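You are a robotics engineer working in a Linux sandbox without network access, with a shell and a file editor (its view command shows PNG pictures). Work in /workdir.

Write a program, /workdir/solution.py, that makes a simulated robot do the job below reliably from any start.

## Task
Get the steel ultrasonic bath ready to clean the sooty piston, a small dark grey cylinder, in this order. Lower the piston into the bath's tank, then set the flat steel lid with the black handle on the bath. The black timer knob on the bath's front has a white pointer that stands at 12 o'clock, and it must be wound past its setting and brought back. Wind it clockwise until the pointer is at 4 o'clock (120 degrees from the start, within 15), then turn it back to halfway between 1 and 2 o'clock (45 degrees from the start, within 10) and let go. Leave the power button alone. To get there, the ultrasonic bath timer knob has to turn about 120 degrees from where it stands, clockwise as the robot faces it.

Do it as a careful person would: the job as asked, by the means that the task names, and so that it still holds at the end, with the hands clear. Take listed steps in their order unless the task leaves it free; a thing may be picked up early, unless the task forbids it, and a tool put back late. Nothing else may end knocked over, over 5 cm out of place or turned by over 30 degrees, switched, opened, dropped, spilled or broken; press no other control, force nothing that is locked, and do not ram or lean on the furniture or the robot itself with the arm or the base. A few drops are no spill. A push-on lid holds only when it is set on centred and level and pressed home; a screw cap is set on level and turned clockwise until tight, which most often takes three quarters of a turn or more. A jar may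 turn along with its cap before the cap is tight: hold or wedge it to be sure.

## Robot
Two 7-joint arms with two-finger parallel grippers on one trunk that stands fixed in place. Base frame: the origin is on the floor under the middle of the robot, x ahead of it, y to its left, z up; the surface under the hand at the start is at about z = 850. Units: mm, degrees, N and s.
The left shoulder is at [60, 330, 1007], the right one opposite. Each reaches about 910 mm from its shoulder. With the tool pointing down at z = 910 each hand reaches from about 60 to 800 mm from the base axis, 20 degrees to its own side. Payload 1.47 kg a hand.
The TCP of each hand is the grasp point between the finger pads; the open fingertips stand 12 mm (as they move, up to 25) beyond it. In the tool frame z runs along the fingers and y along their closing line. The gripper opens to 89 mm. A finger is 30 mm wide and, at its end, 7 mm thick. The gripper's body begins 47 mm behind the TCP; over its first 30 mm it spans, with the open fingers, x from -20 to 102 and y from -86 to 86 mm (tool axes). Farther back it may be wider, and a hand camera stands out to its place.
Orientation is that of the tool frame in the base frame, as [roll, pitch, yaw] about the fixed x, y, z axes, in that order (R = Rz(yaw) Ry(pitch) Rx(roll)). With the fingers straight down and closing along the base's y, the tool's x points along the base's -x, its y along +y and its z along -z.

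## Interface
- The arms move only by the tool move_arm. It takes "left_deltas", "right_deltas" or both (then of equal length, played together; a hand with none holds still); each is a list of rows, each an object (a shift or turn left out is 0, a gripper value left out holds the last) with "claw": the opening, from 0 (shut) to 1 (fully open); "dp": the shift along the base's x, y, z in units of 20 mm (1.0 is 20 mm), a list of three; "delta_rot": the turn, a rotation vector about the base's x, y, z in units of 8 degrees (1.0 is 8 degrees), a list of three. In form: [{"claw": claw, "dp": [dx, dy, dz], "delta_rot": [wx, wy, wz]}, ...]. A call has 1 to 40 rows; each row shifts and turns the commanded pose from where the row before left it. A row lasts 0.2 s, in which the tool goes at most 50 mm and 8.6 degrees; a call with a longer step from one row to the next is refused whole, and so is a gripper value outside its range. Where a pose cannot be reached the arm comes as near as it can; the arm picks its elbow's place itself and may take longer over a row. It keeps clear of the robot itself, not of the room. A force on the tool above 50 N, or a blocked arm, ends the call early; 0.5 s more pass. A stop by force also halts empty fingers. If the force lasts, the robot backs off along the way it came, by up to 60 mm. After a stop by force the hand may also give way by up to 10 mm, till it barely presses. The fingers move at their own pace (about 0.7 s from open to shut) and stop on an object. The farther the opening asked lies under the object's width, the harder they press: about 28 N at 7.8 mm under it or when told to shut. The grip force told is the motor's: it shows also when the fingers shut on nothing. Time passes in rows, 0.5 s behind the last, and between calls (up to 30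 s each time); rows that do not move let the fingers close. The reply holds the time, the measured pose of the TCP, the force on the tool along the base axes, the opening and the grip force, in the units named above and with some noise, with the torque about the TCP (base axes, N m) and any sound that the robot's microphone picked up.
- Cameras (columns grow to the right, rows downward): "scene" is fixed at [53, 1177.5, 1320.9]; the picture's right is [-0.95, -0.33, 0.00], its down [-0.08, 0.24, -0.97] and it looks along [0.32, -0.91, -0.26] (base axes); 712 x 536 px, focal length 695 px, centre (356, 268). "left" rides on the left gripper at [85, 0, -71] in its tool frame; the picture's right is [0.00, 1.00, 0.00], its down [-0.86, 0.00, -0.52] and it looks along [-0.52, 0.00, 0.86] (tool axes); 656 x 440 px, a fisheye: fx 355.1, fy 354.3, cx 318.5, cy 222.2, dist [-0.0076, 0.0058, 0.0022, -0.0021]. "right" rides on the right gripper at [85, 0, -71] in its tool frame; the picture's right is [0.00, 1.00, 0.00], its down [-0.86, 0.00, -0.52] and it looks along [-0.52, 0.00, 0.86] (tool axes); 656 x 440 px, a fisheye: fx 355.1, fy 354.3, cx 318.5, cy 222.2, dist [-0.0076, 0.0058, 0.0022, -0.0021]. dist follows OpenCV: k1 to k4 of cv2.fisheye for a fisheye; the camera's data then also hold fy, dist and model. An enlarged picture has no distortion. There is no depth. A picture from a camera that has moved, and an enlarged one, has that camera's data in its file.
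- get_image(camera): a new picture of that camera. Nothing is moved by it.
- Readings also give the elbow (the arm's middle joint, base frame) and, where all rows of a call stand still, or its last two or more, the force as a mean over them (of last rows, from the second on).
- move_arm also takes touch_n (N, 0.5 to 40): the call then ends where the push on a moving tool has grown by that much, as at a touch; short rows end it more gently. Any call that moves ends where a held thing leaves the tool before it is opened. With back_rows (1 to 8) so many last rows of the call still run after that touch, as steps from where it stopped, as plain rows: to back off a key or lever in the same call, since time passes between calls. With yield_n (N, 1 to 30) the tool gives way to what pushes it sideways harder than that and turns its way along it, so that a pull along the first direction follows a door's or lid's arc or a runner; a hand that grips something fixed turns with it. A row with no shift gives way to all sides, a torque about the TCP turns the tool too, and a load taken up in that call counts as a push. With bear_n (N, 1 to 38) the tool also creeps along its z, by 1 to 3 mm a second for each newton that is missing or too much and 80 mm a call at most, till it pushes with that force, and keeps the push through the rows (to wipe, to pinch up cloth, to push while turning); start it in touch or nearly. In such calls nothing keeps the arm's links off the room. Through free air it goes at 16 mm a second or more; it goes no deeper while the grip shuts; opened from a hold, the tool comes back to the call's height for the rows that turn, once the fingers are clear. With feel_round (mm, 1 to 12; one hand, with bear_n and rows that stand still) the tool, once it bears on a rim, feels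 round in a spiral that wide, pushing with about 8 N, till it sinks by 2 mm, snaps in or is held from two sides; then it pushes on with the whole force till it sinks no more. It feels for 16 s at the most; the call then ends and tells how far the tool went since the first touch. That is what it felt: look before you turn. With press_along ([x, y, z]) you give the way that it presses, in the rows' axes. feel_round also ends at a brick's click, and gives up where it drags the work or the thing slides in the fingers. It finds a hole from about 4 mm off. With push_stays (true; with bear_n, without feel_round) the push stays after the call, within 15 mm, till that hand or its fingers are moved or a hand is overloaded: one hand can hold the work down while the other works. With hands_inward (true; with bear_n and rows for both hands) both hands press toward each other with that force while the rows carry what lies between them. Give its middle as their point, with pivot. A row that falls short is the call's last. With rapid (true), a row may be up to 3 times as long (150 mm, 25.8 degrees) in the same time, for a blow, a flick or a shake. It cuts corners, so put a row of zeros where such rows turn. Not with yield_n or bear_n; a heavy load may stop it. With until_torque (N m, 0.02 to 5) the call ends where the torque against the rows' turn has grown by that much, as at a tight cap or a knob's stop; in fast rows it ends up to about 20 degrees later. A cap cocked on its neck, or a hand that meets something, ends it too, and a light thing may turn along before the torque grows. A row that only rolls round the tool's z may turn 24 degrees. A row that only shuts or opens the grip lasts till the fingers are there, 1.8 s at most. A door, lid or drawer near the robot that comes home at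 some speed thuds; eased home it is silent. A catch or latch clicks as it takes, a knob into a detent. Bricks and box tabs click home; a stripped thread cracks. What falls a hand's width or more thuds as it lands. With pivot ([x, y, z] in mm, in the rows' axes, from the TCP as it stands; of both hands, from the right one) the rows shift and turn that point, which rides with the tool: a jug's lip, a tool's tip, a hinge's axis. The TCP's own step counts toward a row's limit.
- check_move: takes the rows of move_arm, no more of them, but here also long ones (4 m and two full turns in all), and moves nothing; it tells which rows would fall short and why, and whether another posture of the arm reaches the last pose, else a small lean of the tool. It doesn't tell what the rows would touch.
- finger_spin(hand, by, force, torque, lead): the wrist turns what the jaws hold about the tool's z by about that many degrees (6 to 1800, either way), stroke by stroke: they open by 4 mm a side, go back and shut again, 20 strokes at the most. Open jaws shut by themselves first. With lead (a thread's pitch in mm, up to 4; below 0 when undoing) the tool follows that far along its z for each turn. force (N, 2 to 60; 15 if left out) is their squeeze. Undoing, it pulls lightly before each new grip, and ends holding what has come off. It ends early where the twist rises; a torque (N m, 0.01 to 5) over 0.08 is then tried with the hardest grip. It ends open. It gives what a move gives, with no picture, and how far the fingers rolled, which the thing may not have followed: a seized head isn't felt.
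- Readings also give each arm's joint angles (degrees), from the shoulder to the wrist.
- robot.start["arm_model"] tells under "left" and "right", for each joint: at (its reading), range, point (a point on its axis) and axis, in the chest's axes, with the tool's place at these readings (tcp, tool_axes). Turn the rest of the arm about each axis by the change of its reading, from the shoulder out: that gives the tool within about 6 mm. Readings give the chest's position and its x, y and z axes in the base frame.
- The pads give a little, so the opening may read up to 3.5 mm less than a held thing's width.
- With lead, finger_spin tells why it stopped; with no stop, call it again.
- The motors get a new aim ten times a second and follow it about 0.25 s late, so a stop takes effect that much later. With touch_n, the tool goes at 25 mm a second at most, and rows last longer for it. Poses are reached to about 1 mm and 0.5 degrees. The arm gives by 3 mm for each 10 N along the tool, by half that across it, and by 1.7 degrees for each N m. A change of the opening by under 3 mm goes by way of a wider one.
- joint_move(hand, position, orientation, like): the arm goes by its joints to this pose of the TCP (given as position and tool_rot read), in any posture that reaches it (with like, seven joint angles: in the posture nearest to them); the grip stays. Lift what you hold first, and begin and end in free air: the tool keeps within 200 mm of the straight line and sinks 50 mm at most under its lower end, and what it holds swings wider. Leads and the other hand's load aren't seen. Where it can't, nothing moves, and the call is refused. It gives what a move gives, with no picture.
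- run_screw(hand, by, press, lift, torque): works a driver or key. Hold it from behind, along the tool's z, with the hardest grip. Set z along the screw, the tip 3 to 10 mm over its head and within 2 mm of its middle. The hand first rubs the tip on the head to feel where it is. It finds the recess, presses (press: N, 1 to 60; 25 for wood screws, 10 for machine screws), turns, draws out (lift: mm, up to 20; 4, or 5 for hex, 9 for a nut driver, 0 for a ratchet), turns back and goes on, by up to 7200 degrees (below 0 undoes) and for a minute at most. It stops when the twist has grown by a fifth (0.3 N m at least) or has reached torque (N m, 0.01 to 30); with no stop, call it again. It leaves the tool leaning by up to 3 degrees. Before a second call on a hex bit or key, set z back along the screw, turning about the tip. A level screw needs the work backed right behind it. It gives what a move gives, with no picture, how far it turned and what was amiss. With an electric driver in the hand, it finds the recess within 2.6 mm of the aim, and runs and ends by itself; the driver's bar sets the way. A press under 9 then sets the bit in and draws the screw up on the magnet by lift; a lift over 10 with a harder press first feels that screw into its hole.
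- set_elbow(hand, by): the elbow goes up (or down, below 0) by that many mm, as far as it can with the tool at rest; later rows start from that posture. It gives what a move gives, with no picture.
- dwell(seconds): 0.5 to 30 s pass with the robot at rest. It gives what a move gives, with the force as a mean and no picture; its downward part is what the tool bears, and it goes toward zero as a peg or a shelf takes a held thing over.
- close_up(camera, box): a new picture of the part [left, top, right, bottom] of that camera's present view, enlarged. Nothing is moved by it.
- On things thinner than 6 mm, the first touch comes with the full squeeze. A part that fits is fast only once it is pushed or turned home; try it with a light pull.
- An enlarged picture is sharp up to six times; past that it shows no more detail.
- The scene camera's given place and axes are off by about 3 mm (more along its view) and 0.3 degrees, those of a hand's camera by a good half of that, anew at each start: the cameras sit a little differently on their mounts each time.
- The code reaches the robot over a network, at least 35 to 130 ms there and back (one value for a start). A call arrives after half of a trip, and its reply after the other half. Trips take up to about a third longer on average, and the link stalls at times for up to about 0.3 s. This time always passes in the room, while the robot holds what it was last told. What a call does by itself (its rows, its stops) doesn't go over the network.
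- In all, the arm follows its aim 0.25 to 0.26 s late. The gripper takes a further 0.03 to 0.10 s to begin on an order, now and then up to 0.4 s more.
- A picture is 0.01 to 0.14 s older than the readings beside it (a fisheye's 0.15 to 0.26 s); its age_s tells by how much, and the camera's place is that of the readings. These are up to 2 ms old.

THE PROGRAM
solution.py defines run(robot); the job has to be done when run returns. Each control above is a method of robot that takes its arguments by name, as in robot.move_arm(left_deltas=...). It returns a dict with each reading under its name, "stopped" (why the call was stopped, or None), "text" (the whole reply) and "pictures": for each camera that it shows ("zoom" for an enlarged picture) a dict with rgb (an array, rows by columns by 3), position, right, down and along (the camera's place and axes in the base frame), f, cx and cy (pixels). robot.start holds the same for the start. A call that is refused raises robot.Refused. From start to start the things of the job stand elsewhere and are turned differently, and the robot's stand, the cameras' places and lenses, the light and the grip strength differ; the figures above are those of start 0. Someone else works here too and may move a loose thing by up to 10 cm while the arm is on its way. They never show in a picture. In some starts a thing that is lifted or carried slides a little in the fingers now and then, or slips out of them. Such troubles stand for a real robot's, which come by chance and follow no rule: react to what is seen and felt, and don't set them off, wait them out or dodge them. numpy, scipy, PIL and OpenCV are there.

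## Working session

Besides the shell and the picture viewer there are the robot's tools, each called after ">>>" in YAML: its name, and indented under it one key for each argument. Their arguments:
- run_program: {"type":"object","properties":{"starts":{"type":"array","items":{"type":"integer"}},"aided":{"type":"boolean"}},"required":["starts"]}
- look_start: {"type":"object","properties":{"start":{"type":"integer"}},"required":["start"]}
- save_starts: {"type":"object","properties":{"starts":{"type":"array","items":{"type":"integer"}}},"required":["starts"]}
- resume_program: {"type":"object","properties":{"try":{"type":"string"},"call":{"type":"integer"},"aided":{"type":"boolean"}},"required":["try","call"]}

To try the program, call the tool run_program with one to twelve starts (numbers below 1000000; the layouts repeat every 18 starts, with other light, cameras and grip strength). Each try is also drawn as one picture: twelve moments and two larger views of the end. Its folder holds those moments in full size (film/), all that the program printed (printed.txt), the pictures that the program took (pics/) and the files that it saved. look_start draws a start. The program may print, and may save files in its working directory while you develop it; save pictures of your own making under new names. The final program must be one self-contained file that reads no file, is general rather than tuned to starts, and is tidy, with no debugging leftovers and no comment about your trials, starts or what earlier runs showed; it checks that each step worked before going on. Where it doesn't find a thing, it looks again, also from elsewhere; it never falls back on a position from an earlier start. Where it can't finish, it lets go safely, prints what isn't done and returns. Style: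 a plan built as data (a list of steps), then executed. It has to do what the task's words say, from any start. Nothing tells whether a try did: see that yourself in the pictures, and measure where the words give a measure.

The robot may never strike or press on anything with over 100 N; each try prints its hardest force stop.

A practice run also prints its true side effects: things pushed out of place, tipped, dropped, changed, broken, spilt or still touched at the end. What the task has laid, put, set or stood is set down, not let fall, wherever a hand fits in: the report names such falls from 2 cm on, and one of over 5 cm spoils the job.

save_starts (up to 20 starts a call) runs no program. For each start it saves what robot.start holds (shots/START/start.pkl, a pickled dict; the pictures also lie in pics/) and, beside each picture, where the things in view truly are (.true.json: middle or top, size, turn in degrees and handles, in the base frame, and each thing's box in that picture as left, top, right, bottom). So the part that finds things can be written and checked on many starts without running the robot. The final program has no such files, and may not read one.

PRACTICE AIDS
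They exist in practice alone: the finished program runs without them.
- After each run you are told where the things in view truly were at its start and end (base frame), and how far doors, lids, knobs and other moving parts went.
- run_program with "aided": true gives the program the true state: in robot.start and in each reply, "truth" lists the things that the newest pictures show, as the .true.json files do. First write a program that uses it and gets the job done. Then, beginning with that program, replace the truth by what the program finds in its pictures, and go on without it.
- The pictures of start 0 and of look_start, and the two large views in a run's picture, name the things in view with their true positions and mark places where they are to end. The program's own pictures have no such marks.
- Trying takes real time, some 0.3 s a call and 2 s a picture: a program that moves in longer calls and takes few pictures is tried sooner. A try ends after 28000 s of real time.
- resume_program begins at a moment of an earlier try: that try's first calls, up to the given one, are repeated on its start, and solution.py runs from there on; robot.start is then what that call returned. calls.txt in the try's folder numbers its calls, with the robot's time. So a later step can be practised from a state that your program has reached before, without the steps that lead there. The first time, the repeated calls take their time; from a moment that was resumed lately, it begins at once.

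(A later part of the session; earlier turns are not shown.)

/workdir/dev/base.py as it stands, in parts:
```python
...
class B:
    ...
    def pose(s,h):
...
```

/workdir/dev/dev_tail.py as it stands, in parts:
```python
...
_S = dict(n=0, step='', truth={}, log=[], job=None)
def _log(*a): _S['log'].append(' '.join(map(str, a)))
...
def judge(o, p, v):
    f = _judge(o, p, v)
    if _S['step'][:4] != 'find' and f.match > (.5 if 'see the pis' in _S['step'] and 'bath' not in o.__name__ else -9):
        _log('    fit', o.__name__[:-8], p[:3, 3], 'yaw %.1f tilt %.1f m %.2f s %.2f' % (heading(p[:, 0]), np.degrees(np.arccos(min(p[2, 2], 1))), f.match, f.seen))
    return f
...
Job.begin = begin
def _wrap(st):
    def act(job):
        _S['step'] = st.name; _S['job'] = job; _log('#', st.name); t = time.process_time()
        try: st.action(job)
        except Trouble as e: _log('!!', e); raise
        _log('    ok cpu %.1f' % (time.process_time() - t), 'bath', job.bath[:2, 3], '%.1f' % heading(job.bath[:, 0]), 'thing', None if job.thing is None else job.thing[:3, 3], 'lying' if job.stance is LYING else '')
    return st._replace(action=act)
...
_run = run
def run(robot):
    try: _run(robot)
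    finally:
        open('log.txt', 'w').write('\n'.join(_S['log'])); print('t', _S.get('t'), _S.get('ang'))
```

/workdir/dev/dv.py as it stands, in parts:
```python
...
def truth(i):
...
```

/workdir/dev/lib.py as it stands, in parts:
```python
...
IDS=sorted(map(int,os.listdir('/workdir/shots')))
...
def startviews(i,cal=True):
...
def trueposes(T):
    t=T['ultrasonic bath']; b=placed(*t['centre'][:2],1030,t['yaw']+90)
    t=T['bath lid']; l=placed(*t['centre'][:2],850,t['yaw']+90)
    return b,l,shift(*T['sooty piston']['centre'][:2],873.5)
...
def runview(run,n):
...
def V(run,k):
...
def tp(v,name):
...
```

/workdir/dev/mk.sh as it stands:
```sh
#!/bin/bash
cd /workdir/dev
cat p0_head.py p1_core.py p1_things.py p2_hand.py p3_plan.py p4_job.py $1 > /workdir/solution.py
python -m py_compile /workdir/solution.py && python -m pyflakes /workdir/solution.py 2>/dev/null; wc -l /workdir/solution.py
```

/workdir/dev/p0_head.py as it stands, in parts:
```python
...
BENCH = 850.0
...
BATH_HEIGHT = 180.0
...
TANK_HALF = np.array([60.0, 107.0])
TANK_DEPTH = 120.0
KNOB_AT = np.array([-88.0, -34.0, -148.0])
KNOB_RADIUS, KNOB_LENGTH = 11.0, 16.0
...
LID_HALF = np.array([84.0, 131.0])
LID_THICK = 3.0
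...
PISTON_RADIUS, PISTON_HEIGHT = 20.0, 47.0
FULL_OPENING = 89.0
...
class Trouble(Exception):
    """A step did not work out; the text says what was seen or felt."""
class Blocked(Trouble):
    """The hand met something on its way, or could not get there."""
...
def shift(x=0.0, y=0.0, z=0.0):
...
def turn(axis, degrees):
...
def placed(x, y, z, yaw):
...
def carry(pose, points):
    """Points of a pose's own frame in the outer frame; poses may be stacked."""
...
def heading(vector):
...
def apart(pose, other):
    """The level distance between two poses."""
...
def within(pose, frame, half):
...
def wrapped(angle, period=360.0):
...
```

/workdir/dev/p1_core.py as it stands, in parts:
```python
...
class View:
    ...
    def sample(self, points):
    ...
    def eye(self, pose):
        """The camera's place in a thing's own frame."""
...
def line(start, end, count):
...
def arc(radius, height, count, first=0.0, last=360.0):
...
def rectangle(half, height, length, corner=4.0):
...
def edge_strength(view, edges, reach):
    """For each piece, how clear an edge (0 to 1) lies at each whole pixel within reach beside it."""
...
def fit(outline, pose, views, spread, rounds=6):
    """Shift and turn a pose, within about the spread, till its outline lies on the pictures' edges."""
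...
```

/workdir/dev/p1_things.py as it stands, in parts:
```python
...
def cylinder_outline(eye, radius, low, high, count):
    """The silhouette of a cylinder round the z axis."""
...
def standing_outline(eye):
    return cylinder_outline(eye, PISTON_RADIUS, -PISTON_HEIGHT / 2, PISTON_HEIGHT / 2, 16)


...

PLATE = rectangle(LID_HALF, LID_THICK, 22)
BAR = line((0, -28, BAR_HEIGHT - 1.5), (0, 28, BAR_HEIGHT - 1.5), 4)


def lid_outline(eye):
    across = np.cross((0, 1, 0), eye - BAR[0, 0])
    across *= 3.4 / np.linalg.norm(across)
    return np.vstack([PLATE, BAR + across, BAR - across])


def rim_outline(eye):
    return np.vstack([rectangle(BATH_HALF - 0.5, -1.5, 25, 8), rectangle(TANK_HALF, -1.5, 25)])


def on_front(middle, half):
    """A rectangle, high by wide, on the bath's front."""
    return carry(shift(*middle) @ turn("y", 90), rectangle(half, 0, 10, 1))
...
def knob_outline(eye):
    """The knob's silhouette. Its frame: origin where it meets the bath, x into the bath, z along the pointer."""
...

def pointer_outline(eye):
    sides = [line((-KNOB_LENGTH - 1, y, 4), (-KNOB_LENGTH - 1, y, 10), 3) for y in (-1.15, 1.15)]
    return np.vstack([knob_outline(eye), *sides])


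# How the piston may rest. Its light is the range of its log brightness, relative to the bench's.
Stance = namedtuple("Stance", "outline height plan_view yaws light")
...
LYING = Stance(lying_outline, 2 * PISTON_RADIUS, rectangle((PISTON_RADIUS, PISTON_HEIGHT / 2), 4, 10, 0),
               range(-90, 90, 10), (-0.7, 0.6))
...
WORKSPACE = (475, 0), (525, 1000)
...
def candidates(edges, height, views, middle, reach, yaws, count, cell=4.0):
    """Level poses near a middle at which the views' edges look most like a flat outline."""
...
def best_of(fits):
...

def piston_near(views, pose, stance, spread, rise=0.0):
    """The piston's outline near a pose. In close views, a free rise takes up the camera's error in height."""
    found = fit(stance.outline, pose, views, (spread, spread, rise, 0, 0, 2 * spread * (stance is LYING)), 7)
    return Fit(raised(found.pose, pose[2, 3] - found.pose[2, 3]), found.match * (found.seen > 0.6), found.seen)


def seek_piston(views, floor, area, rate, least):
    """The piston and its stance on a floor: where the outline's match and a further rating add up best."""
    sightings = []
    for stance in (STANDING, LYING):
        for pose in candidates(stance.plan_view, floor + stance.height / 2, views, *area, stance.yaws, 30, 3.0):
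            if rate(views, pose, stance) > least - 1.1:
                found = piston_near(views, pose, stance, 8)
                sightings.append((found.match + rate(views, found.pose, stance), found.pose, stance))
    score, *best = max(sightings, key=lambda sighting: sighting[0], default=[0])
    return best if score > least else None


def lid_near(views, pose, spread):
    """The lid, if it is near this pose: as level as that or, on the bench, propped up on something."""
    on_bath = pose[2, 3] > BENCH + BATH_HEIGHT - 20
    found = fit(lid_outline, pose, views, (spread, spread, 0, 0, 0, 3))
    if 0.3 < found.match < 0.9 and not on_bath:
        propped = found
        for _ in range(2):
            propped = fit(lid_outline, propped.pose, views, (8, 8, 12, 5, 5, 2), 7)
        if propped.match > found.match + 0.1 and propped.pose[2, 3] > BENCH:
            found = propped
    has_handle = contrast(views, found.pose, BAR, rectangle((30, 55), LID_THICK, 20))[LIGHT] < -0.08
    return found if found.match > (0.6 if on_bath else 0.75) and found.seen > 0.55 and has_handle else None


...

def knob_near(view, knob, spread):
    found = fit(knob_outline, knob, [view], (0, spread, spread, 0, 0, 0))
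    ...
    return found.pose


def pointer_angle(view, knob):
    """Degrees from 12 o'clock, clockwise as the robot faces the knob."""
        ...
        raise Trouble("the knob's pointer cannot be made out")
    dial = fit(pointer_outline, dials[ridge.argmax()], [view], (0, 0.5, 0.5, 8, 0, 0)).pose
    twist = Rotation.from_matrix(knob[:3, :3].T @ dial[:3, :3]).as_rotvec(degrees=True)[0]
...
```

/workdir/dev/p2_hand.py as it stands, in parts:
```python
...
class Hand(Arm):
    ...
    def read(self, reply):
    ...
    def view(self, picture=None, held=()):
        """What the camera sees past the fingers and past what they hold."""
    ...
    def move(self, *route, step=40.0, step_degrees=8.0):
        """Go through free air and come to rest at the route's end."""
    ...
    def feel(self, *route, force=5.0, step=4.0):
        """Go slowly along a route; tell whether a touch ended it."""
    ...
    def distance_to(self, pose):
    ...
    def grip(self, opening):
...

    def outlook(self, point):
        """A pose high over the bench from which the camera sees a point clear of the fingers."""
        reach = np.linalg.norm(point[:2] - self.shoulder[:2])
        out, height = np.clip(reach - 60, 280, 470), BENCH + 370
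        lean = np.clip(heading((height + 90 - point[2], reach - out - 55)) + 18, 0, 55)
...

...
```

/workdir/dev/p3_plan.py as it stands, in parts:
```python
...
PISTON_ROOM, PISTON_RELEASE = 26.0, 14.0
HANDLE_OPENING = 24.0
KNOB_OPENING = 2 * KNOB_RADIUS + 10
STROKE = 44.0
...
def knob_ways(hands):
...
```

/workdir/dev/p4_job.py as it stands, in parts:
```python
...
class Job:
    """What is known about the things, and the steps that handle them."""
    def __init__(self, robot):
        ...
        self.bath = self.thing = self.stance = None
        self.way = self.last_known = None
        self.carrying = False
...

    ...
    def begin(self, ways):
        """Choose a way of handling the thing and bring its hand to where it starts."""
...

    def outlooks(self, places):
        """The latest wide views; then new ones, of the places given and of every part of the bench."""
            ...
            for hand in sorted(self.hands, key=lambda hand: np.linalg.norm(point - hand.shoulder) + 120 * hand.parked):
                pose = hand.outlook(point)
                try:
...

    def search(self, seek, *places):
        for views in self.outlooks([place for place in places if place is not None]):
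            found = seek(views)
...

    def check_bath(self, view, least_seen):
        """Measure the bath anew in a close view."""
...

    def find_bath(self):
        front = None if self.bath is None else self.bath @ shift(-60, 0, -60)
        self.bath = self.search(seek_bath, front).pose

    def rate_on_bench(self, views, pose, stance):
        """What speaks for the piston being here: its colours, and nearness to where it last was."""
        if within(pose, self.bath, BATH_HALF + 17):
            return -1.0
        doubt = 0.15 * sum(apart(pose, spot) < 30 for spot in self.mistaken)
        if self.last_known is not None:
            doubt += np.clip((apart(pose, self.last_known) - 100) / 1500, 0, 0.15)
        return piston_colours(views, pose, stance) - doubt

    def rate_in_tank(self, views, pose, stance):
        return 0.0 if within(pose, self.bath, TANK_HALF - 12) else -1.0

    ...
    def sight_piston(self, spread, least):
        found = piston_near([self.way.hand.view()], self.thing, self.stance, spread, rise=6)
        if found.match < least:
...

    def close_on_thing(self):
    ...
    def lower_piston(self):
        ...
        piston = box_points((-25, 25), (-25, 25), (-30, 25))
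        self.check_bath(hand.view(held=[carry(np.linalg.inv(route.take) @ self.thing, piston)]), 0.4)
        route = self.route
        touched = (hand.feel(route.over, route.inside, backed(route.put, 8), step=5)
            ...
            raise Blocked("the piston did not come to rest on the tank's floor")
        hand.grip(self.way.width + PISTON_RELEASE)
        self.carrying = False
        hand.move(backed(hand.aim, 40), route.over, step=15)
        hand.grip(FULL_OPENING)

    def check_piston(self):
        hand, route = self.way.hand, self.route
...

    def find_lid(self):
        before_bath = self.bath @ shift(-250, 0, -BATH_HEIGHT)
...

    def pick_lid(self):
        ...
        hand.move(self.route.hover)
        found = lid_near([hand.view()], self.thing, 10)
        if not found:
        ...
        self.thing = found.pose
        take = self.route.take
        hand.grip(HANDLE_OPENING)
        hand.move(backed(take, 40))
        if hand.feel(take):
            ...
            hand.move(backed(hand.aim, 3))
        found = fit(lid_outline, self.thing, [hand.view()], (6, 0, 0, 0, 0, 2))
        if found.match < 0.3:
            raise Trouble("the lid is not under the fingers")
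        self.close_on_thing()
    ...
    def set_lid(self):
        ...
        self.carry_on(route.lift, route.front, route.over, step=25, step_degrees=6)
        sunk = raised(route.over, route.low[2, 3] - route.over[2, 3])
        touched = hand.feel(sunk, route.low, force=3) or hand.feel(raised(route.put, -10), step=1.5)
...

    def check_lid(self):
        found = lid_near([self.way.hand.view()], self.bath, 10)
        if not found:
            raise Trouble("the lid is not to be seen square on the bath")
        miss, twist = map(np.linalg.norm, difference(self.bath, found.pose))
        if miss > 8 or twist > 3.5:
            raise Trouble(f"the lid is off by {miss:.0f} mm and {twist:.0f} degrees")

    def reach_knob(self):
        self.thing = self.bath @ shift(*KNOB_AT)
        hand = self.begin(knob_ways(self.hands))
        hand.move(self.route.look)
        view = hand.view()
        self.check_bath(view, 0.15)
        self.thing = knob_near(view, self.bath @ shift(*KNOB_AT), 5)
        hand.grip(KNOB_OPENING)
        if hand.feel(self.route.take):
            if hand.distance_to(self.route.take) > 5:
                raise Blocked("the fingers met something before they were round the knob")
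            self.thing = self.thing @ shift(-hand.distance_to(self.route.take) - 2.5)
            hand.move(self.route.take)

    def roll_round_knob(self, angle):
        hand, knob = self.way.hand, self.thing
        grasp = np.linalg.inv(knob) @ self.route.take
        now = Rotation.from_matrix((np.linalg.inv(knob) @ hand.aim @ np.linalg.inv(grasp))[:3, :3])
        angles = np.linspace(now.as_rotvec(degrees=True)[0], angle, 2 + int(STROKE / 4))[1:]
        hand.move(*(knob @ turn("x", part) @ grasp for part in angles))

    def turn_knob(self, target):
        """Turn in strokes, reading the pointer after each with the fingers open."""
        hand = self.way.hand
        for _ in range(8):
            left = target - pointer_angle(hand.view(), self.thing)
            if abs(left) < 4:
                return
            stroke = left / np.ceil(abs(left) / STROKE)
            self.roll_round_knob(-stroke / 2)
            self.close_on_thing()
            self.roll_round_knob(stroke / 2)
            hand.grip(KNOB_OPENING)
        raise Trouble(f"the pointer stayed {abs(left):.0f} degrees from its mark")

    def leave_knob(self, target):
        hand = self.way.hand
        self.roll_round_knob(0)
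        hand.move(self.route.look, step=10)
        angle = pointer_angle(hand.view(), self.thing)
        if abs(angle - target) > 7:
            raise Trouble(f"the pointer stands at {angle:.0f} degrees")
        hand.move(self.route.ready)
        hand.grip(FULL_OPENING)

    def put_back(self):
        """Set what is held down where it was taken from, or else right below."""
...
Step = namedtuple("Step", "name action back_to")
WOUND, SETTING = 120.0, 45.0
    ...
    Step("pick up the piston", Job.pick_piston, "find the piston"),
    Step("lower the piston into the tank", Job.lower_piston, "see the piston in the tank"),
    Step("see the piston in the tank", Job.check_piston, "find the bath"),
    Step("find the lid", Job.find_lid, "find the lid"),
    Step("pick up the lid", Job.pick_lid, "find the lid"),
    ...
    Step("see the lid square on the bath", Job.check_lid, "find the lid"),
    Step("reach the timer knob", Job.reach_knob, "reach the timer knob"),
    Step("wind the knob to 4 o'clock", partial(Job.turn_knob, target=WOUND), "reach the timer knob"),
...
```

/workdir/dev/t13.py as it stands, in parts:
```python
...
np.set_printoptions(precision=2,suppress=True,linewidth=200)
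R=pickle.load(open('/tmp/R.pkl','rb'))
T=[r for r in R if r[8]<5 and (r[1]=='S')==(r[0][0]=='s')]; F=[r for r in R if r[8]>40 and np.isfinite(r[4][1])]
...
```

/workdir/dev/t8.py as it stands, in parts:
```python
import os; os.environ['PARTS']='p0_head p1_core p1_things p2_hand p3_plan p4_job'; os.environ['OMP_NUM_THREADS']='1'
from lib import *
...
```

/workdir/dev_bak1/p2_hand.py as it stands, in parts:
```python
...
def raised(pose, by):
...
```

View /tmp/a.png

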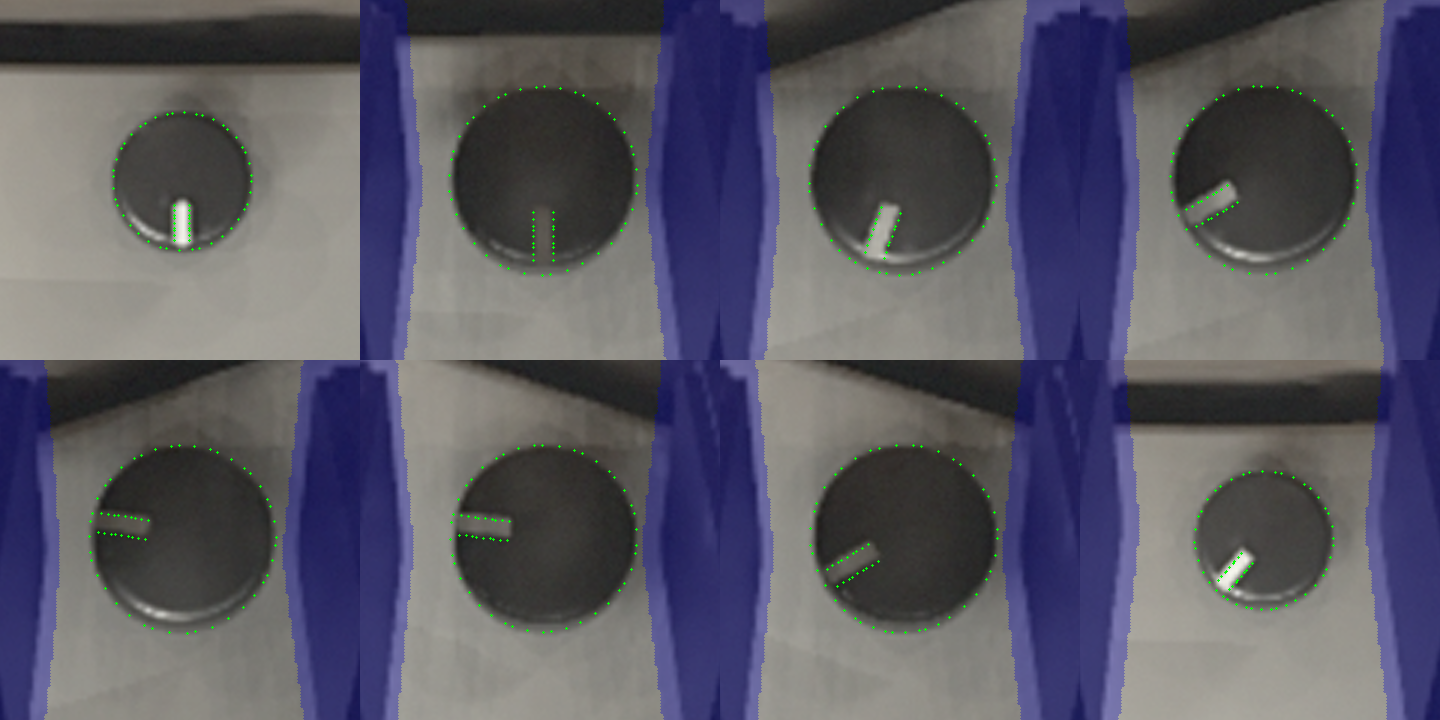

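```bash
cd /workdir/dev; cat > t14.py <<'E'
from lib import *
import glob,sys
D=[]
for run in ['006_start3','006_start4','006_start10']:
    i=int(run.split('start')[1]); b,l,p=trueposes(truth(i)); knob=b@shift(*KNOB_AT)
    for n in sorted(os.path.basename(f)[:-4] for f in glob.glob(f'/workdir/runs/{run}/k_*.pkl')):
        v=runview(run,n); t=v.truth.get('ultrasonic bath timer knob',{}).get('now')
        if t is not None and np.isfinite(v.sample(carry(knob@turn('x',t),np.array([[-17.,0,9],[-17,0,5]])))).all(): D.append((v,knob,t))
for k in (24,25,26,27,28,30,31,32):
    v=V('009_start10',k); D.append((v,trueposes(truth(10))[0]@shift(*KNOB_AT),v.truth['ultrasonic bath timer knob']['now']))
print([d[2] for d in D]); print([round(np.linalg.norm(d[0].eye(d[1]))) for d in D])
K=[fit(knob_outline,k,[v],(5,5,5,0,0,0),8) for v,k,t in D]
print(np.array([(np.linalg.inv(k)@f.pose)[:3,3] for f,(v,k,t) in zip(K,D)]).T)
for depth in (17,16,15,14):
  def po(eye):
    return np.vstack([knob_outline(eye),*[line((-depth,y,4),(-depth,y,10),3) for y in (-1.15,1.15)]])
  E=[]
  for v,k,t in D:
    kk=knob_near(v,k,4); d=fit(po,kk@turn('x',t),[v],(0,.5,.5,8,0,0)).pose
    E.append(wrapped(Rotation.from_matrix(k[:3,:3].T@d[:3,:3]).as_rotvec(degrees=True)[0]-t))
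  print(depth,np.round(E,1),np.std(E).round(1),np.mean(E).round(1))
so=lambda eye:np.vstack([line((-17,y,4),(-17,y,10),6) for y in (-1.15,1.15)])
E=[]
for v,k,t in D:
    kk=knob_near(v,k,4); d=fit(so,kk@turn('x',t)@shift(0,0,0),[v],(0,1.5,0,8,0,0),8).pose
    E.append(wrapped(Rotation.from_matrix(k[:3,:3].T@d[:3,:3]).as_rotvec(degrees=True)[0]-t))
print('free',np.round(E,1),np.std(E).round(1))
E
python t14.py
```

```text
[40.0, 79.9, 120.0, 83.1, 53.9, 0.0, 0.0, 39.6, 79.4, 119.6, 82.5, 53.5, 0.0, 0.0, 39.7, 79.4, 119.4, 82.1, 53.1, 0.0, 0.0, 0.0, 0.0, 39.6, 78.8, 117.7, 77.5, 40.2, 40.2]
[142, 142, 143, 142, 142, 187, 142, 144, 144, 144, 144, 143, 188, 144, 141, 141, 141, 141, 141, 187, 141, 187, 144, 144, 145, 145, 145, 145, 189]
[[ 0.9   0.12  1.06  1.17  1.16 -0.91  0.25  3.67  4.06  3.6   2.99  2.86  0.81  2.07  1.13  1.06  0.88  1.74  1.73 -2.88  0.62 -2.47  0.32 -0.62 -0.67 -0.15  1.33  0.72 -2.17]
 [-0.18 -0.57 -0.66 -0.17 -0.26 -0.28 -0.39  0.4   0.13  0.41 -0.21 -0.38 -0.12 -0.72  0.03  0.03 -0.   -0.19 -0.35 -0.15 -0.    0.02  0.05  0.02 -0.17 -0.02  0.1   0.52 -0.09]
 [-0.49 -0.38 -0.72 -1.14 -1.08 -0.84 -0.76 -1.44 -1.28 -1.49 -1.59 -1.33 -1.48 -1.4  -0.95 -0.64 -0.66 -0.69 -0.68  0.13 -0.5   0.27 -0.22 -0.64 -0.4  -0.41 -0.47 -0.26 -0.02]]
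17 [ 0.5  0.8  0.9  0.5  0.3 -0.3  0.1  1.4  0.6  1.2  1.9  0.7  0.1  0.   1.   2.7  3.5  2.4 -0.   0.4 -0.1  0.5  0.4  0.9  3.4  4.3  2.9  2.8  2.8] 1.3 1.3
16 [ 0.5  0.8  1.5  0.6  0.4 -0.3  0.1  1.4  0.6  1.2  0.7  0.7  0.2  0.   1.   3.4  5.2  3.4  1.7  0.3 -0.1  0.5  0.4  1.   4.5  5.   4.2  4.1  3.2] 1.7 1.6
15 [ 0.5  0.8  1.5  0.7  0.7 -0.3  0.1  1.4  0.7  1.5  0.4  0.8  0.2  0.   1.4  4.2  6.4  5.3  2.6 -0.  -0.2  0.4  0.4  1.9  5.   5.6  4.7  4.5  3.3] 2.0 1.9
14 [ 0.5  0.9  1.9  0.8  0.7 -0.3  0.1  1.4  0.7  1.7  0.4  0.9  0.3  0.   1.9  5.3  7.   5.6  4.4 -0.1 -0.2  0.5  0.4  2.   5.2  6.1  5.2  5.2  3.5] 2.3 2.1
free [-0.5 -2.2  0.  -0.9 -1.9 -1.9  0.5 -0.3  0.   0.1  0.8  0.7 -0.8  0.1  0.6  0.3  0.6 -0.5  0.2 -0.1  0.4 -1.6 -2.  -0.8 -1.2 -0.5 -0.2  0.5 -0.7] 0.9
```

```bash
cd /workdir/dev; cat > ed.py <<'E'
def sub(f,a,b):
    s=open(f).read(); assert s.count(a)==1,(f,a,s.count(a)); open(f,'w').write(s.replace(a,b))
def between(f,a,b,new):
    s=open(f).read(); i=s.index(a); j=s.index(b,i) if b else len(s); open(f,'w').write(s[:i]+new+s[j:])
E
python - <<'E'
from ed import *
between('p1_things.py','PLATE = rectangle','def rim_outline','''PLATE = rectangle(LID_HALF, LID_THICK, 22)
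BEND = carry(shift(0, 28, 12.5) @ turn("y", -90), arc(11, 0, 2, 0, 90))
HANDLE = np.vstack([line((0, -28, 23.5), (0, 28, 23.5), 3), BEND, BEND * (1, -1, 1)])


def handle_outline(eye):
    across = np.cross(np.gradient(HANDLE, axis=1), eye - HANDLE)
    across *= 3.4 / np.linalg.norm(across, axis=-1, keepdims=True)
    return np.vstack([HANDLE + across, HANDLE - across])


def lid_outline(eye):
    return np.vstack([PLATE, handle_outline(eye)])


''')
between('p1_things.py','def pointer_outline','# How the piston','''def pointer_outline(eye):
    return np.vstack([line((-KNOB_LENGTH - 1, y, 4), (-KNOB_LENGTH - 1, y, 10), 6) for y in (-1.15, 1.15)])


''')
sub('p1_things.py','(0, 0.5, 0.5, 8, 0, 0)).pose','(0, 1.5, 0, 10, 0, 0), 8).pose')
E
cat > t15.py <<'E'
import os; os.environ['OMP_NUM_THREADS']='1'
from lib import *
from multiprocessing import Pool
cv2.setNumThreads(1)
def clearest(views,pose,outline,reach):
    s=np.concatenate([edge_strength(v,carry(pose,outline(v.eye(pose))),reach).max(1) for v in views]); s=s[np.isfinite(s)]
    return s.mean() if len(s) else np.nan
def job(a):
    if a[0]=='s':
        views=startviews(a[1]); bath,l,_=trueposes(truth(a[1]))
    else:
        v=V(*a); views=[v]; bath=v.bath; l=tp(v,'bath lid')
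        if bath is None or len(v.held): return []
    res=[]
    poses=candidates(PLATE,BENCH,views,*WORKSPACE,range(-90,90,3),4)+candidates(PLATE,1030,views,bath[:2,3],(90,90),range(-90,90,3),3)
    for n,p in enumerate(poses):
        f=fit(lid_outline,p,views,(8,8,0,0,0,3))
        if f.seen>.5: res.append((a,n,f.match,f.seen,clearest(views,f.pose,handle_outline,1),clearest(views,f.pose,lambda e:rectangle(TANK_HALF,3,25),5),999 if l is None else np.linalg.norm((f.pose-l)[:3,3]), l is not None and l[2,3]>1000))
    return res
A=[('s',i) for i in IDS[:20]]+[(r,k) for r in ('009_start4','009_start10') for k in range(5,24)]+[('009_start0',k) for k in (7,8,9,10,14,15)]
with Pool(2) as P: R=sum(P.map(job,A,1),[])
pickle.dump(R,open('/tmp/R.pkl','wb'))
E
time python t15.py; cat > t16.py <<'E'
import pickle,numpy as np
R=pickle.load(open('/tmp/R.pkl','rb'))
p=lambda r:print(r[0],r[1],'m %.2f s %.2f handle %.2f blank %.2f err %.1f'%r[2:7],r[7])
T=[r for r in R if r[6]<7]; F=[r for r in R if r[6]>=7]
print(len(T)); [p(r) for r in sorted(T,key=lambda r:r[2])[:8]]; print(); [p(r) for r in sorted(T,key=lambda r:r[4]-r[5])[:8]]
print('false'); [p(r) for r in sorted(F,key=lambda r:-r[2])[:10]]; print(); [p(r) for r in sorted([r for r in F if r[4]-r[5]>.1],key=lambda r:-r[2])[:10]]
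print('on bath errs',[round(r[6],1) for r in T if r[7]])
E
python t16.py
```

```text
42
('009_start10', 20) 4 m 0.71 s 1.00 handle 0.52 blank 0.07 err 0.7 True
('009_start10', 18) 4 m 0.72 s 1.00 handle 0.52 blank 0.07 err 0.9 True
('009_start10', 14) 4 m 0.74 s 1.00 handle 0.51 blank 0.07 err 1.0 True
('009_start10', 10) 4 m 0.76 s 1.00 handle 0.48 blank 0.07 err 2.0 True
('009_start10', 16) 5 m 0.77 s 0.52 handle 0.43 blank 0.07 err 1.8 True
('009_start10', 21) 4 m 0.78 s 0.87 handle 0.49 blank 0.07 err 2.8 True
('009_start10', 19) 4 m 0.79 s 0.85 handle 0.51 blank 0.07 err 1.7 True
('009_start10', 15) 4 m 0.81 s 0.85 handle 0.52 blank 0.07 err 1.9 True

('s', 7) 0 m 0.87 s 1.00 handle 0.35 blank 0.15 err 3.1 False
('s', 5) 0 m 0.90 s 1.00 handle 0.47 blank 0.19 err 4.1 False
('009_start4', 21) 4 m 0.83 s 1.00 handle 0.41 blank 0.07 err 5.7 True
('009_start4', 9) 4 m 0.83 s 1.00 handle 0.41 blank 0.07 err 5.5 True
('009_start4', 19) 4 m 0.84 s 1.00 handle 0.42 blank 0.07 err 5.8 True
('s', 1) 0 m 0.89 s 0.91 handle 0.45 blank 0.10 err 0.4 False
('009_start10', 16) 5 m 0.77 s 0.52 handle 0.43 blank 0.07 err 1.8 True
('s', 2) 0 m 0.90 s 0.96 handle 0.48 blank 0.12 err 1.1 False
false
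('009_start10', 8) 2 m 0.70 s 0.52 handle 0.34 blank 0.08 err 46.5 False
('009_start10', 7) 1 m 0.70 s 0.78 handle 0.57 blank 0.08 err 30.6 False
('009_start10', 7) 2 m 0.65 s 0.74 handle 0.44 blank 0.10 err 51.7 False
('009_start0', 15) 0 m 0.64 s 1.00 handle 0.29 blank 0.39 err 432.1 False
('009_start0', 7) 4 m 0.63 s 0.85 handle 0.06 blank 0.67 err 500.5 False
('009_start4', 9) 5 m 0.62 s 1.00 handle 0.28 blank 0.16 err 22.8 True
('009_start4', 21) 5 m 0.62 s 1.00 handle 0.30 blank 0.16 err 23.1 True
('009_start4', 19) 5 m 0.62 s 1.00 handle 0.30 blank 0.15 err 23.0 True
('009_start4', 11) 5 m 0.61 s 1.00 handle 0.29 blank 0.16 err 23.2 True
('009_start0', 15) 1 m 0.61 s 1.00 handle 0.06 blank 0.29 err 465.1 False

('009_start10', 8) 2 m 0.70 s 0.52 handle 0.34 blank 0.08 err 46.5 False
('009_start10', 7) 1 m 0.70 s 0.78 handle 0.57 blank 0.08 err 30.6 False
('009_start10', 7) 2 m 0.65 s 0.74 handle 0.44 blank 0.10 err 51.7 False
('009_start4', 9) 5 m 0.62 s 1.00 handle 0.28 blank 0.16 err 22.8 True
('009_start4', 21) 5 m 0.62 s 1.00 handle 0.30 blank 0.16 err 23.1 True
('009_start4', 19) 5 m 0.62 s 1.00 handle 0.30 blank 0.15 err 23.0 True
('009_start4', 11) 5 m 0.61 s 1.00 handle 0.29 blank 0.16 err 23.2 True
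('009_start4', 17) 1 m 0.59 s 0.81 handle 0.31 blank 0.17 err 752.9 True
('s', 19) 1 m 0.58 s 1.00 handle 0.28 blank 0.17 err 23.9 False
('009_start4', 9) 6 m 0.58 s 1.00 handle 0.26 blank 0.15 err 29.8 True
on bath errs [np.float64(4.1), np.float64(5.5), np.float64(5.9), np.float64(5.8), np.float64(5.7), np.float64(1.9), np.float64(2.0), np.float64(1.8), np.float64(3.7), np.float64(1.0), np.float64(1.9), np.float64(1.8), np.float64(3.8), np.float64(0.9), np.float64(1.7), np.float64(0.7), np.float64(2.8), np.float64(2.1), np.float64(4.0)]
real	1m42.487s
user	3m13.569s
sys	0m4.591s
```

```bash
cd /workdir/dev; cat > t10.py <<'E'
from lib import *
for run in ('008_start0','008_start4','008_start10','009_start0','009_start4','009_start10'):
  for k in range(2,12):
    if not os.path.exists(f'/workdir/runs/{run}/v{k:02d}.pkl'): break
    v=V(run,k)
    for name,o,steps in (('ultrasonic bath',bath_outline,('see the piston',)),('bath lid',lid_outline,('pick up the lid','see the lid')),('sooty piston',standing_outline,('pick up the piston','see the piston'))):
        p=tp(v,name)
        if p is None or not v.step.startswith(steps) or v.truth[name].get('tilt'): continue
        if name=='sooty piston': p[2,3]+=.5
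        f=fit(o,p,[v],(5,5,6,0,0,1),8); print(run,k,v.hand[0],name[-6:],'dist %.0f'%np.linalg.norm(v.eye(p)),(f.pose-p)[:3,3],'tool',(f.pose-p)[:3,3]@v.tool[:3,:3],'%.2f'%f.match,'err',v.err)
E
python t10.py
```

```text
008_start0 2 l piston dist 201 [ 0.57  0.41 -4.87] tool [-1.19 -0.7   4.72] 0.83 err [ 1.63  0.45 -3.92]
008_start0 3 l piston dist 134 [ 0.38  0.92 -4.21] tool [-1.57 -0.77  3.96] 0.84 err [ 1.63  0.45 -3.92]
008_start0 5 l c bath dist 175 [ 0.44 -0.96  0.23] tool [ 0.49  0.96 -0.07] 1.00 err [ 1.63  0.45 -3.92]
008_start0 5 l piston dist 267 [ 0.6   0.14 -4.76] tool [-0.99 -0.16  4.69] 0.90 err [ 1.63  0.45 -3.92]
008_start0 6 l th lid dist 241 [ 1.31  1.65 -0.33] tool [-1.94 -0.82  0.33] 0.99 err [ 1.63  0.45 -3.92]
008_start0 7 l th lid dist 135 [ 0.72 -0.12  0.18] tool [-0.08 -0.72 -0.18] 1.00 err [ 1.63  0.45 -3.92]
008_start4 2 r piston dist 209 [ 1.92  0.04 -3.63] tool [0.39 0.65 4.04] 0.84 err [ 2.4  -1.35 -2.54]
008_start4 3 r piston dist 140 [ 1.6   0.15 -3.47] tool [0.21 0.44 3.79] 0.78 err [ 2.4  -1.35 -2.54]
008_start4 5 r c bath dist 183 [ 2.84 -0.69  0.81] tool [2.9  0.7  0.57] 0.99 err [ 2.4  -1.35 -2.54]
008_start4 5 r piston dist 276 [ 2.14  0.36 -4.1 ] tool [ 0.05 -0.37  4.62] 0.90 err [ 2.4  -1.35 -2.54]
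008_start4 7 r piston dist 392 [ 0.36  1.41 -0.25] tool [ 0.31 -1.39  0.4 ] 0.00 err [ 2.4  -1.35 -2.54]
008_start4 9 r piston dist 490 [ 0.36  1.41 -0.25] tool [-1.   -1.08 -0.17] 0.00 err [ 2.4  -1.35 -2.54]
008_start4 11 r piston dist 408 [ 0.36  1.41 -0.25] tool [-0.84 -1.21 -0.11] 0.00 err [ 2.4  -1.35 -2.54]
008_start10 2 l piston dist 197 [-0.31  1.97 -5.23] tool [-2.09 -1.79  4.87] 0.90 err [-2.18 -1.97 -1.58]
008_start10 3 l piston dist 129 [-0.5   1.85 -4.29] tool [-2.   -1.62  3.93] 0.87 err [-2.18 -1.97 -1.58]
009_start0 2 l piston dist 201 [ 0.42  0.44 -4.87] tool [-1.27 -0.55  4.7 ] 0.82 err [ 1.63  0.45 -3.92]
009_start0 3 l piston dist 133 [ 0.44  0.64 -4.3 ] tool [-1.31 -0.66  4.12] 0.82 err [ 1.63  0.45 -3.92]
009_start0 5 l piston dist 201 [ 0.84  0.   -4.71] tool [-0.67 -0.75  4.67] 0.84 err [ 1.63  0.45 -3.92]
009_start0 6 l piston dist 133 [ 0.61  0.24 -3.87] tool [-0.79 -0.66  3.79] 0.86 err [ 1.63  0.45 -3.92]
009_start0 7 l c bath dist 174 [ 0.25 -1.04 -0.07] tool [0.23 1.04 0.15] 0.99 err [ 1.63  0.45 -3.92]
009_start4 2 r piston dist 209 [ 1.8   0.   -3.86] tool [0.19 0.63 4.2 ] 0.84 err [ 2.4  -1.35 -2.54]
009_start4 3 r piston dist 140 [ 1.63  0.24 -3.64] tool [0.2  0.35 3.97] 0.81 err [ 2.4  -1.35 -2.54]
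009_start4 5 r c bath dist 182 [ 2.79 -0.74  0.89] tool [2.89 0.74 0.45] 0.99 err [ 2.4  -1.35 -2.54]
009_start4 5 r piston dist 275 [ 1.84 -0.25 -5.01] tool [-0.59  0.28  5.3 ] 0.91 err [ 2.4  -1.35 -2.54]
009_start4 6 r th lid dist 249 [1.74 0.49 0.68] tool [ 1.6  -1.07 -0.12] 0.94 err [ 2.4  -1.35 -2.54]
009_start4 7 r th lid dist 141 [0.59 0.93 1.57] tool [ 0.39 -1.71 -0.78] 0.84 err [ 2.4  -1.35 -2.54]
009_start4 8 r th lid dist 286 [ 4.58  1.2  -0.79] tool [-1.24 -3.46  3.08] 0.80 err [ 2.4  -1.35 -2.54]
009_start10 2 l piston dist 196 [-0.32  2.03 -5.08] tool [-2.07 -1.83  4.73] 0.89 err [-2.18 -1.97 -1.58]
009_start10 3 l piston dist 128 [-0.43  1.89 -4.45] tool [-1.99 -1.66  4.1 ] 0.90 err [-2.18 -1.97 -1.58]
009_start10 5 l c bath dist 170 [-0.32  0.46  0.26] tool [ 0.18 -0.55 -0.22] 0.98 err [-2.18 -1.97 -1.58]
009_start10 5 l piston dist 261 [-0.5   0.9  -4.68] tool [-1.24 -0.98  4.52] 0.82 err [-2.18 -1.97 -1.58]
009_start10 7 l th lid dist 237 [-1.82  2.51 -2.13] tool [-2.57 -1.72  2.14] 1.00 err [-2.18 -1.97 -1.58]
009_start10 8 l th lid dist 132 [3.53 0.21 0.  ] tool [ 3.24 -1.42 -0.01] 0.98 err [-2.18 -1.97 -1.58]
009_start10 9 l th lid dist 276 [ 1.66  3.13 -1.71] tool [-1.04 -3.39  1.7 ] 0.92 err [-2.18 -1.97 -1.58]
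009_start10 11 l th lid dist 240 [0.15 0.81 1.  ] tool [-0.47 -0.91 -0.8 ] 0.79 err [-2.18 -1.97 -1.58]
```

```bash
cd /workdir/dev; cat > t10.py <<'E'
from lib import *
D=[(V(r,k),st) for r,k,st in [('008_start0',2,0),('008_start0',3,0),('008_start4',2,0),('008_start4',3,0),('008_start10',3,0),('008_start4',5,0),('009_start0',11,1),('009_start0',12,1),('009_start0',10,1),('008_start10',4,1),('009_start0',14,1)]]
for R,lo,hi in [(20,-23.5,23.5),(19,-23.5,23.5),(19,-23.5,22.5),(19,-23,22),(18.5,-23.5,23),(19.3,-23.5,22)]:
    so=lambda eye:cylinder_outline(eye,R,lo,hi,16); T=turn('x',90); lo_=lambda eye:carry(T,cylinder_outline(eye@T[:3,:3],R,-(hi-lo)/2,(hi-lo)/2,16))
    o=[]
    for v,st in D:
        t=v.truth['sooty piston']; p=placed(*t['centre'],t['yaw']*st)@shift(z=.5*(not st))
        f=fit(lo_ if st else so,p,[v],(6,6,0,0,0,6*st),7); o.append('%.2f/%.1f'%(f.match,apart(f.pose,p)))
    print(R,lo,hi,*o)
E
python t10.py
```

```text
20 -23.5 23.5 0.82/2.0 0.53/0.9 0.83/3.1 0.75/4.0 0.40/4.0 0.90/2.2 0.67/1.8 0.54/1.3 0.67/2.7 0.57/1.3 0.64/1.8
19 -23.5 23.5 0.81/1.7 0.85/2.3 0.83/2.9 0.80/3.3 0.86/2.5 0.90/2.3 0.85/1.4 0.49/1.1 0.62/2.7 0.53/1.2 0.85/1.7
19 -23.5 22.5 0.79/1.4 0.85/1.8 0.82/2.5 0.79/2.7 0.87/2.2 0.89/2.3 0.86/1.8 0.75/1.6 0.61/2.7 0.56/1.2 0.86/1.8
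19 -23 22 0.79/1.3 0.84/1.7 0.77/2.1 0.76/2.4 0.87/2.1 0.89/2.5 0.87/1.8 0.73/2.5 0.62/2.8 0.56/1.5 0.85/1.8
18.5 -23.5 23 0.69/1.5 0.73/2.0 0.63/2.2 0.58/2.8 0.80/2.3 0.68/3.6 0.86/1.8 0.79/1.6 0.59/2.6 0.52/1.0 0.87/1.7
19.3 -23.5 22 0.82/1.4 0.84/1.6 0.84/2.6 0.78/2.5 0.87/2.0 0.89/2.3 0.86/1.8 0.89/2.1 0.62/2.7 0.58/1.2 0.71/2.4
```

```bash
cd /workdir/dev; python - <<'E'
from ed import *
sub('p1_things.py','''    return cylinder_outline(eye, PISTON_RADIUS, -PISTON_HEIGHT / 2, PISTON_HEIGHT / 2, 16)''',
'''    """The piston's skirt is a little slimmer than its widest part, and its edges are rounded."""
    return cylinder_outline(eye, PISTON_RADIUS - 0.9, -PISTON_HEIGHT / 2 + 0.2, PISTON_HEIGHT / 2 - 1.2, 16)''')
between('p1_things.py','def piston_near','def seek_piston','''def piston_near(views, pose, stance, spread):
    found = fit(stance.outline, pose, views, (spread, spread, 0, 0, 0, 2 * spread * (stance is LYING)))
    return found._replace(match=found.match * (found.seen > 0.6))


''')
between('p1_things.py','def lid_near','def knob_near','''def clearest(views, pose, outline, reach):
    """The mean strength of the clearest edges within some pixels of an outline."""
    found = np.concatenate([edge_strength(view, carry(pose, outline(view.eye(pose))), reach).max(1) for view in views])
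    return found[np.isfinite(found)].sum() / max(np.isfinite(found).sum(), 1)


def lid_near(views, pose):
    """A blank plate with a handle near this pose: level or, on the bench, propped up on something."""
    found = fit(lid_outline, pose, views, (8, 8, 0, 0, 0, 3))
    if 0.3 < found.match < 0.85 and pose[2, 3] < BENCH + BATH_HEIGHT / 2:
        propped = found
        for _ in range(2):
            propped = fit(lid_outline, propped.pose, views, (8, 8, 12, 5, 5, 2), 7)
        if propped.match > found.match + 0.1 and propped.pose[2, 3] > BENCH:
            found = propped
    handle = clearest(views, found.pose, handle_outline, 1)
    plate = clearest(views, found.pose, lambda eye: rectangle(TANK_HALF, LID_THICK, 25), 5)
    return found if found.match > 0.66 and found.seen > 0.55 and handle > plate + 0.15 else None


def seek_lid(views, bath):
    """The lid, on the bench or on the bath."""
    poses = candidates(PLATE, BENCH, views, *WORKSPACE, range(-90, 90, 3), 4)
    poses += candidates(PLATE, bath[2, 3], views, bath[:2, 3], (90, 90), range(-90, 90, 3), 3)
    return best_of(lid_near(views, pose) for pose in poses)


''')
sub('p2_hand.py','def outlook(self, point):','def outlook(self, point, stand_off):')
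sub('p2_hand.py','np.clip(reach - 60, 280, 470)','np.clip(reach - stand_off, 280, 470)')

sub('p4_job.py','def outlooks(self, places):','def outlooks(self, places, stand_off):')
sub('p4_job.py','hand.outlook(point)','hand.outlook(point, stand_off)')
sub('p4_job.py','def search(self, seek, *places):','def search(self, seek, *places, stand_off=60):')
sub('p4_job.py','if place is not None]):','if place is not None], stand_off):')
between('p4_job.py','    def check_bath(self','    def rate_on_bench','''    def find_bath(self):
        self.bath = self.search(seek_bath, self.bath, stand_off=350).pose

    def measure_bath(self, view):
        """Measure the bath's place anew in a close view from above."""
        found = fit(bath_outline, self.bath, [view], (8, 8, 0, 0, 0, 3))
        if found.match < 0.6 or found.seen < 0.4:
            raise Trouble("the bath is not where it was seen")
        self.bath = found.pose

''')
sub('p4_job.py','''        return 0.0 if within(pose, self.bath, TANK_HALF - 12) else -1.0''',
'''        return 0.15 * (apart(pose, self.last_known) < 30) if within(pose, self.bath, TANK_HALF - 12) else -1.0''')
sub('p4_job.py','self.stance, spread, rise=6)','self.stance, spread)')
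sub('p4_job.py','''        self.check_bath(hand.view(held=[carry(np.linalg.inv(route.take) @ self.thing, piston)]), 0.4)
''','''        in_hand = np.linalg.inv(route.take) @ self.thing
        self.measure_bath(hand.view(held=[carry(in_hand, piston)]))
''')
sub('p4_job.py','''        hand.grip(self.way.width + PISTON_RELEASE)
        self.carrying = False
''','''        hand.grip(self.way.width + PISTON_RELEASE)
        self.carrying, self.last_known = False, hand.pose @ in_hand
''')
between('p4_job.py','    def check_piston(self):','    def find_lid','''    def look_into_tank(self):
        hand, route = self.way.hand, self.route
        if hand.distance_to(route.over) > 10:
            hand.move(route.away, route.over)
        self.tank_view = hand.view()
        hand.move(route.away)
        self.measure_bath(self.tank_view)

    def check_piston(self):
        tank = self.bath[:2, 3], (120, 120)
        if not seek_piston([self.tank_view], self.bath[2, 3] - TANK_DEPTH, tank, self.rate_in_tank, 0.58):
            raise Trouble("the piston is not to be seen in the tank")
        self.last_known = None

''')
sub('p4_job.py','self.way = self.last_known = None','self.way = self.last_known = self.tank_view = None')
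between('p4_job.py','        found = lid_near([hand.view()], self.thing, 10)','        take = self.route.take','''        found = seek_lid([hand.view()], self.bath)
        if not found or apart(found.pose, self.thing) > 20:
            raise Trouble("the lid is not where it was seen")
        turned = abs(wrapped(heading(found.pose[:, 0]) - heading(self.thing[:, 0]))) > 90
        self.thing = found.pose @ turn("z", 180 * turned)
''')
sub('p4_job.py','''        found = fit(lid_outline, self.thing, [hand.view()], (6, 0, 0, 0, 0, 2))
        if found.match < 0.3:
''','''        if fit(lid_outline, self.thing, [hand.view()], (6, 6, 6, 0, 0, 2)).match < 0.5:
''')
between('p4_job.py','        sunk = raised(route.over','        hand.grip(HANDLE_OPENING)\n        self.carrying = False','''        low = route.low
        if hand.feel(raised(route.over, low[2, 3] - route.over[2, 3]), force=4):
            hand.move(raised(hand.aim, 8))
            low = raised(low, hand.aim[2, 3] - low[2, 3])
        if hand.feel(low, force=3):
            raise Blocked("the lid met something over the bath")
        if not hand.feel(raised(route.put, -10), step=1.5) or hand.pose[2, 3] > route.put[2, 3] + 22:
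            raise Blocked("the lid did not come to rest on the rim")
''')
between('p4_job.py','    def check_lid(self):','    def roll_round_knob','''    def check_lid(self):
        found = seek_lid([self.way.hand.view()], self.bath)
        if not found:
            raise Trouble("the lid is not to be seen on the bath")
        self.last_known = found.pose
        miss = np.linalg.norm((found.pose - self.bath)[:3, 3])
        twist = abs(wrapped(heading(found.pose[:, 0]) - heading(self.bath[:, 0]), 180))
        if miss > 9 or twist > 4:
            raise Trouble(f"the lid is off by {miss:.0f} mm and {twist:.0f} degrees")

    def face_knob(self):
        self.thing = self.bath @ shift(*KNOB_AT)
        hand = self.begin(knob_ways(self.hands))
        hand.move(self.route.look)
        self.thing = knob_near(hand.view(), self.thing, 7)
        hand.grip(KNOB_OPENING)

    def reach_round_knob(self):
        hand = self.way.hand
        if hand.feel(self.route.take):
            short = hand.distance_to(self.route.take)
            if short > 5:
                raise Blocked("the fingers met something before they were round the knob")
            self.thing = self.thing @ shift(-short - 2.5)
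            hand.move(self.route.take)

''')
between('p4_job.py','    def turn_knob(self','    def put_back','''    def turn_knob(self, target):
        """Read the pointer, turn the knob by what is missing in short strokes, back off and read it again."""
        hand = self.way.hand
        for tries_left in (3, 2, 1, 0):
            missing = target - pointer_angle(hand.view(), self.thing)
            if abs(missing) < 5:
                return
            if not tries_left:
                raise Trouble(f"the pointer stayed {abs(missing):.0f} degrees from its mark")
            self.reach_round_knob()
            strokes = int(np.ceil(abs(missing) / STROKE))
            for _ in range(strokes):
                self.roll_round_knob(-missing / strokes / 2)
                self.close_on_thing()
                self.roll_round_knob(missing / strokes / 2)
                hand.grip(KNOB_OPENING)
            self.roll_round_knob(0)
            hand.move(self.route.look, step=10)

    def leave_knob(self):
        self.way.hand.move(self.route.ready)
        self.way.hand.grip(FULL_OPENING)

''')
between('p4_job.py','    Step("lower the piston','    Step("find the lid"','''    Step("lower the piston into the tank", Job.lower_piston, "look into the tank"),
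    Step("look into the tank", Job.look_into_tank, "find the bath"),
    Step("see the piston in the tank", Job.check_piston, "find the piston"),
''')
between('p4_job.py','    Step("reach the timer knob"',']\n','''    Step("face the timer knob", Job.face_knob, "face the timer knob"),
    Step("wind the knob to 4 o'clock", partial(Job.turn_knob, target=WOUND), "face the timer knob"),
    Step("turn the knob back to its setting", partial(Job.turn_knob, target=SETTING), "face the timer knob"),
    Step("take the hand away", Job.leave_knob, "take the hand away"),
''')
sub('dev_tail.py','''def _wrap(st):''','''_carry_on = Job.carry_on
def carry_on(self, *r, **k):
    _carry_on(self, *r, **k); h = self.way.hand
    if AIDED[0]:
        h.view(); t = _S['truth'].get('bath lid' if self.way.kind[0] == 'lid' else 'sooty piston')
        if t: _log('    held', (np.array(t['centre']) - h.pose[:3, 3]) @ h.pose[:3, :3], 'yaw', t['yaw'], 'tilt', t['tilt'])
Job.carry_on = carry_on
AIDED = [False]
def _wrap(st):''')
sub('dev_tail.py','''    try: _run(robot)''','''    AIDED[0] = 'truth' in robot.start
    try: _run(robot)''')
sub('dev_tail.py',"if _S['step'][:4] != 'find' and f.match > (.5 if 'see the pis' in _S['step'] and 'bath' not in o.__name__ else -9):","if _S['step'][:4] != 'find' and f.match > (.45 if 'see the pis' in _S['step'] or 'lid' in _S['step'] else -9):")
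E
./mk.sh dev_tail.py
```

```text
1283 /workdir/solution.py
```

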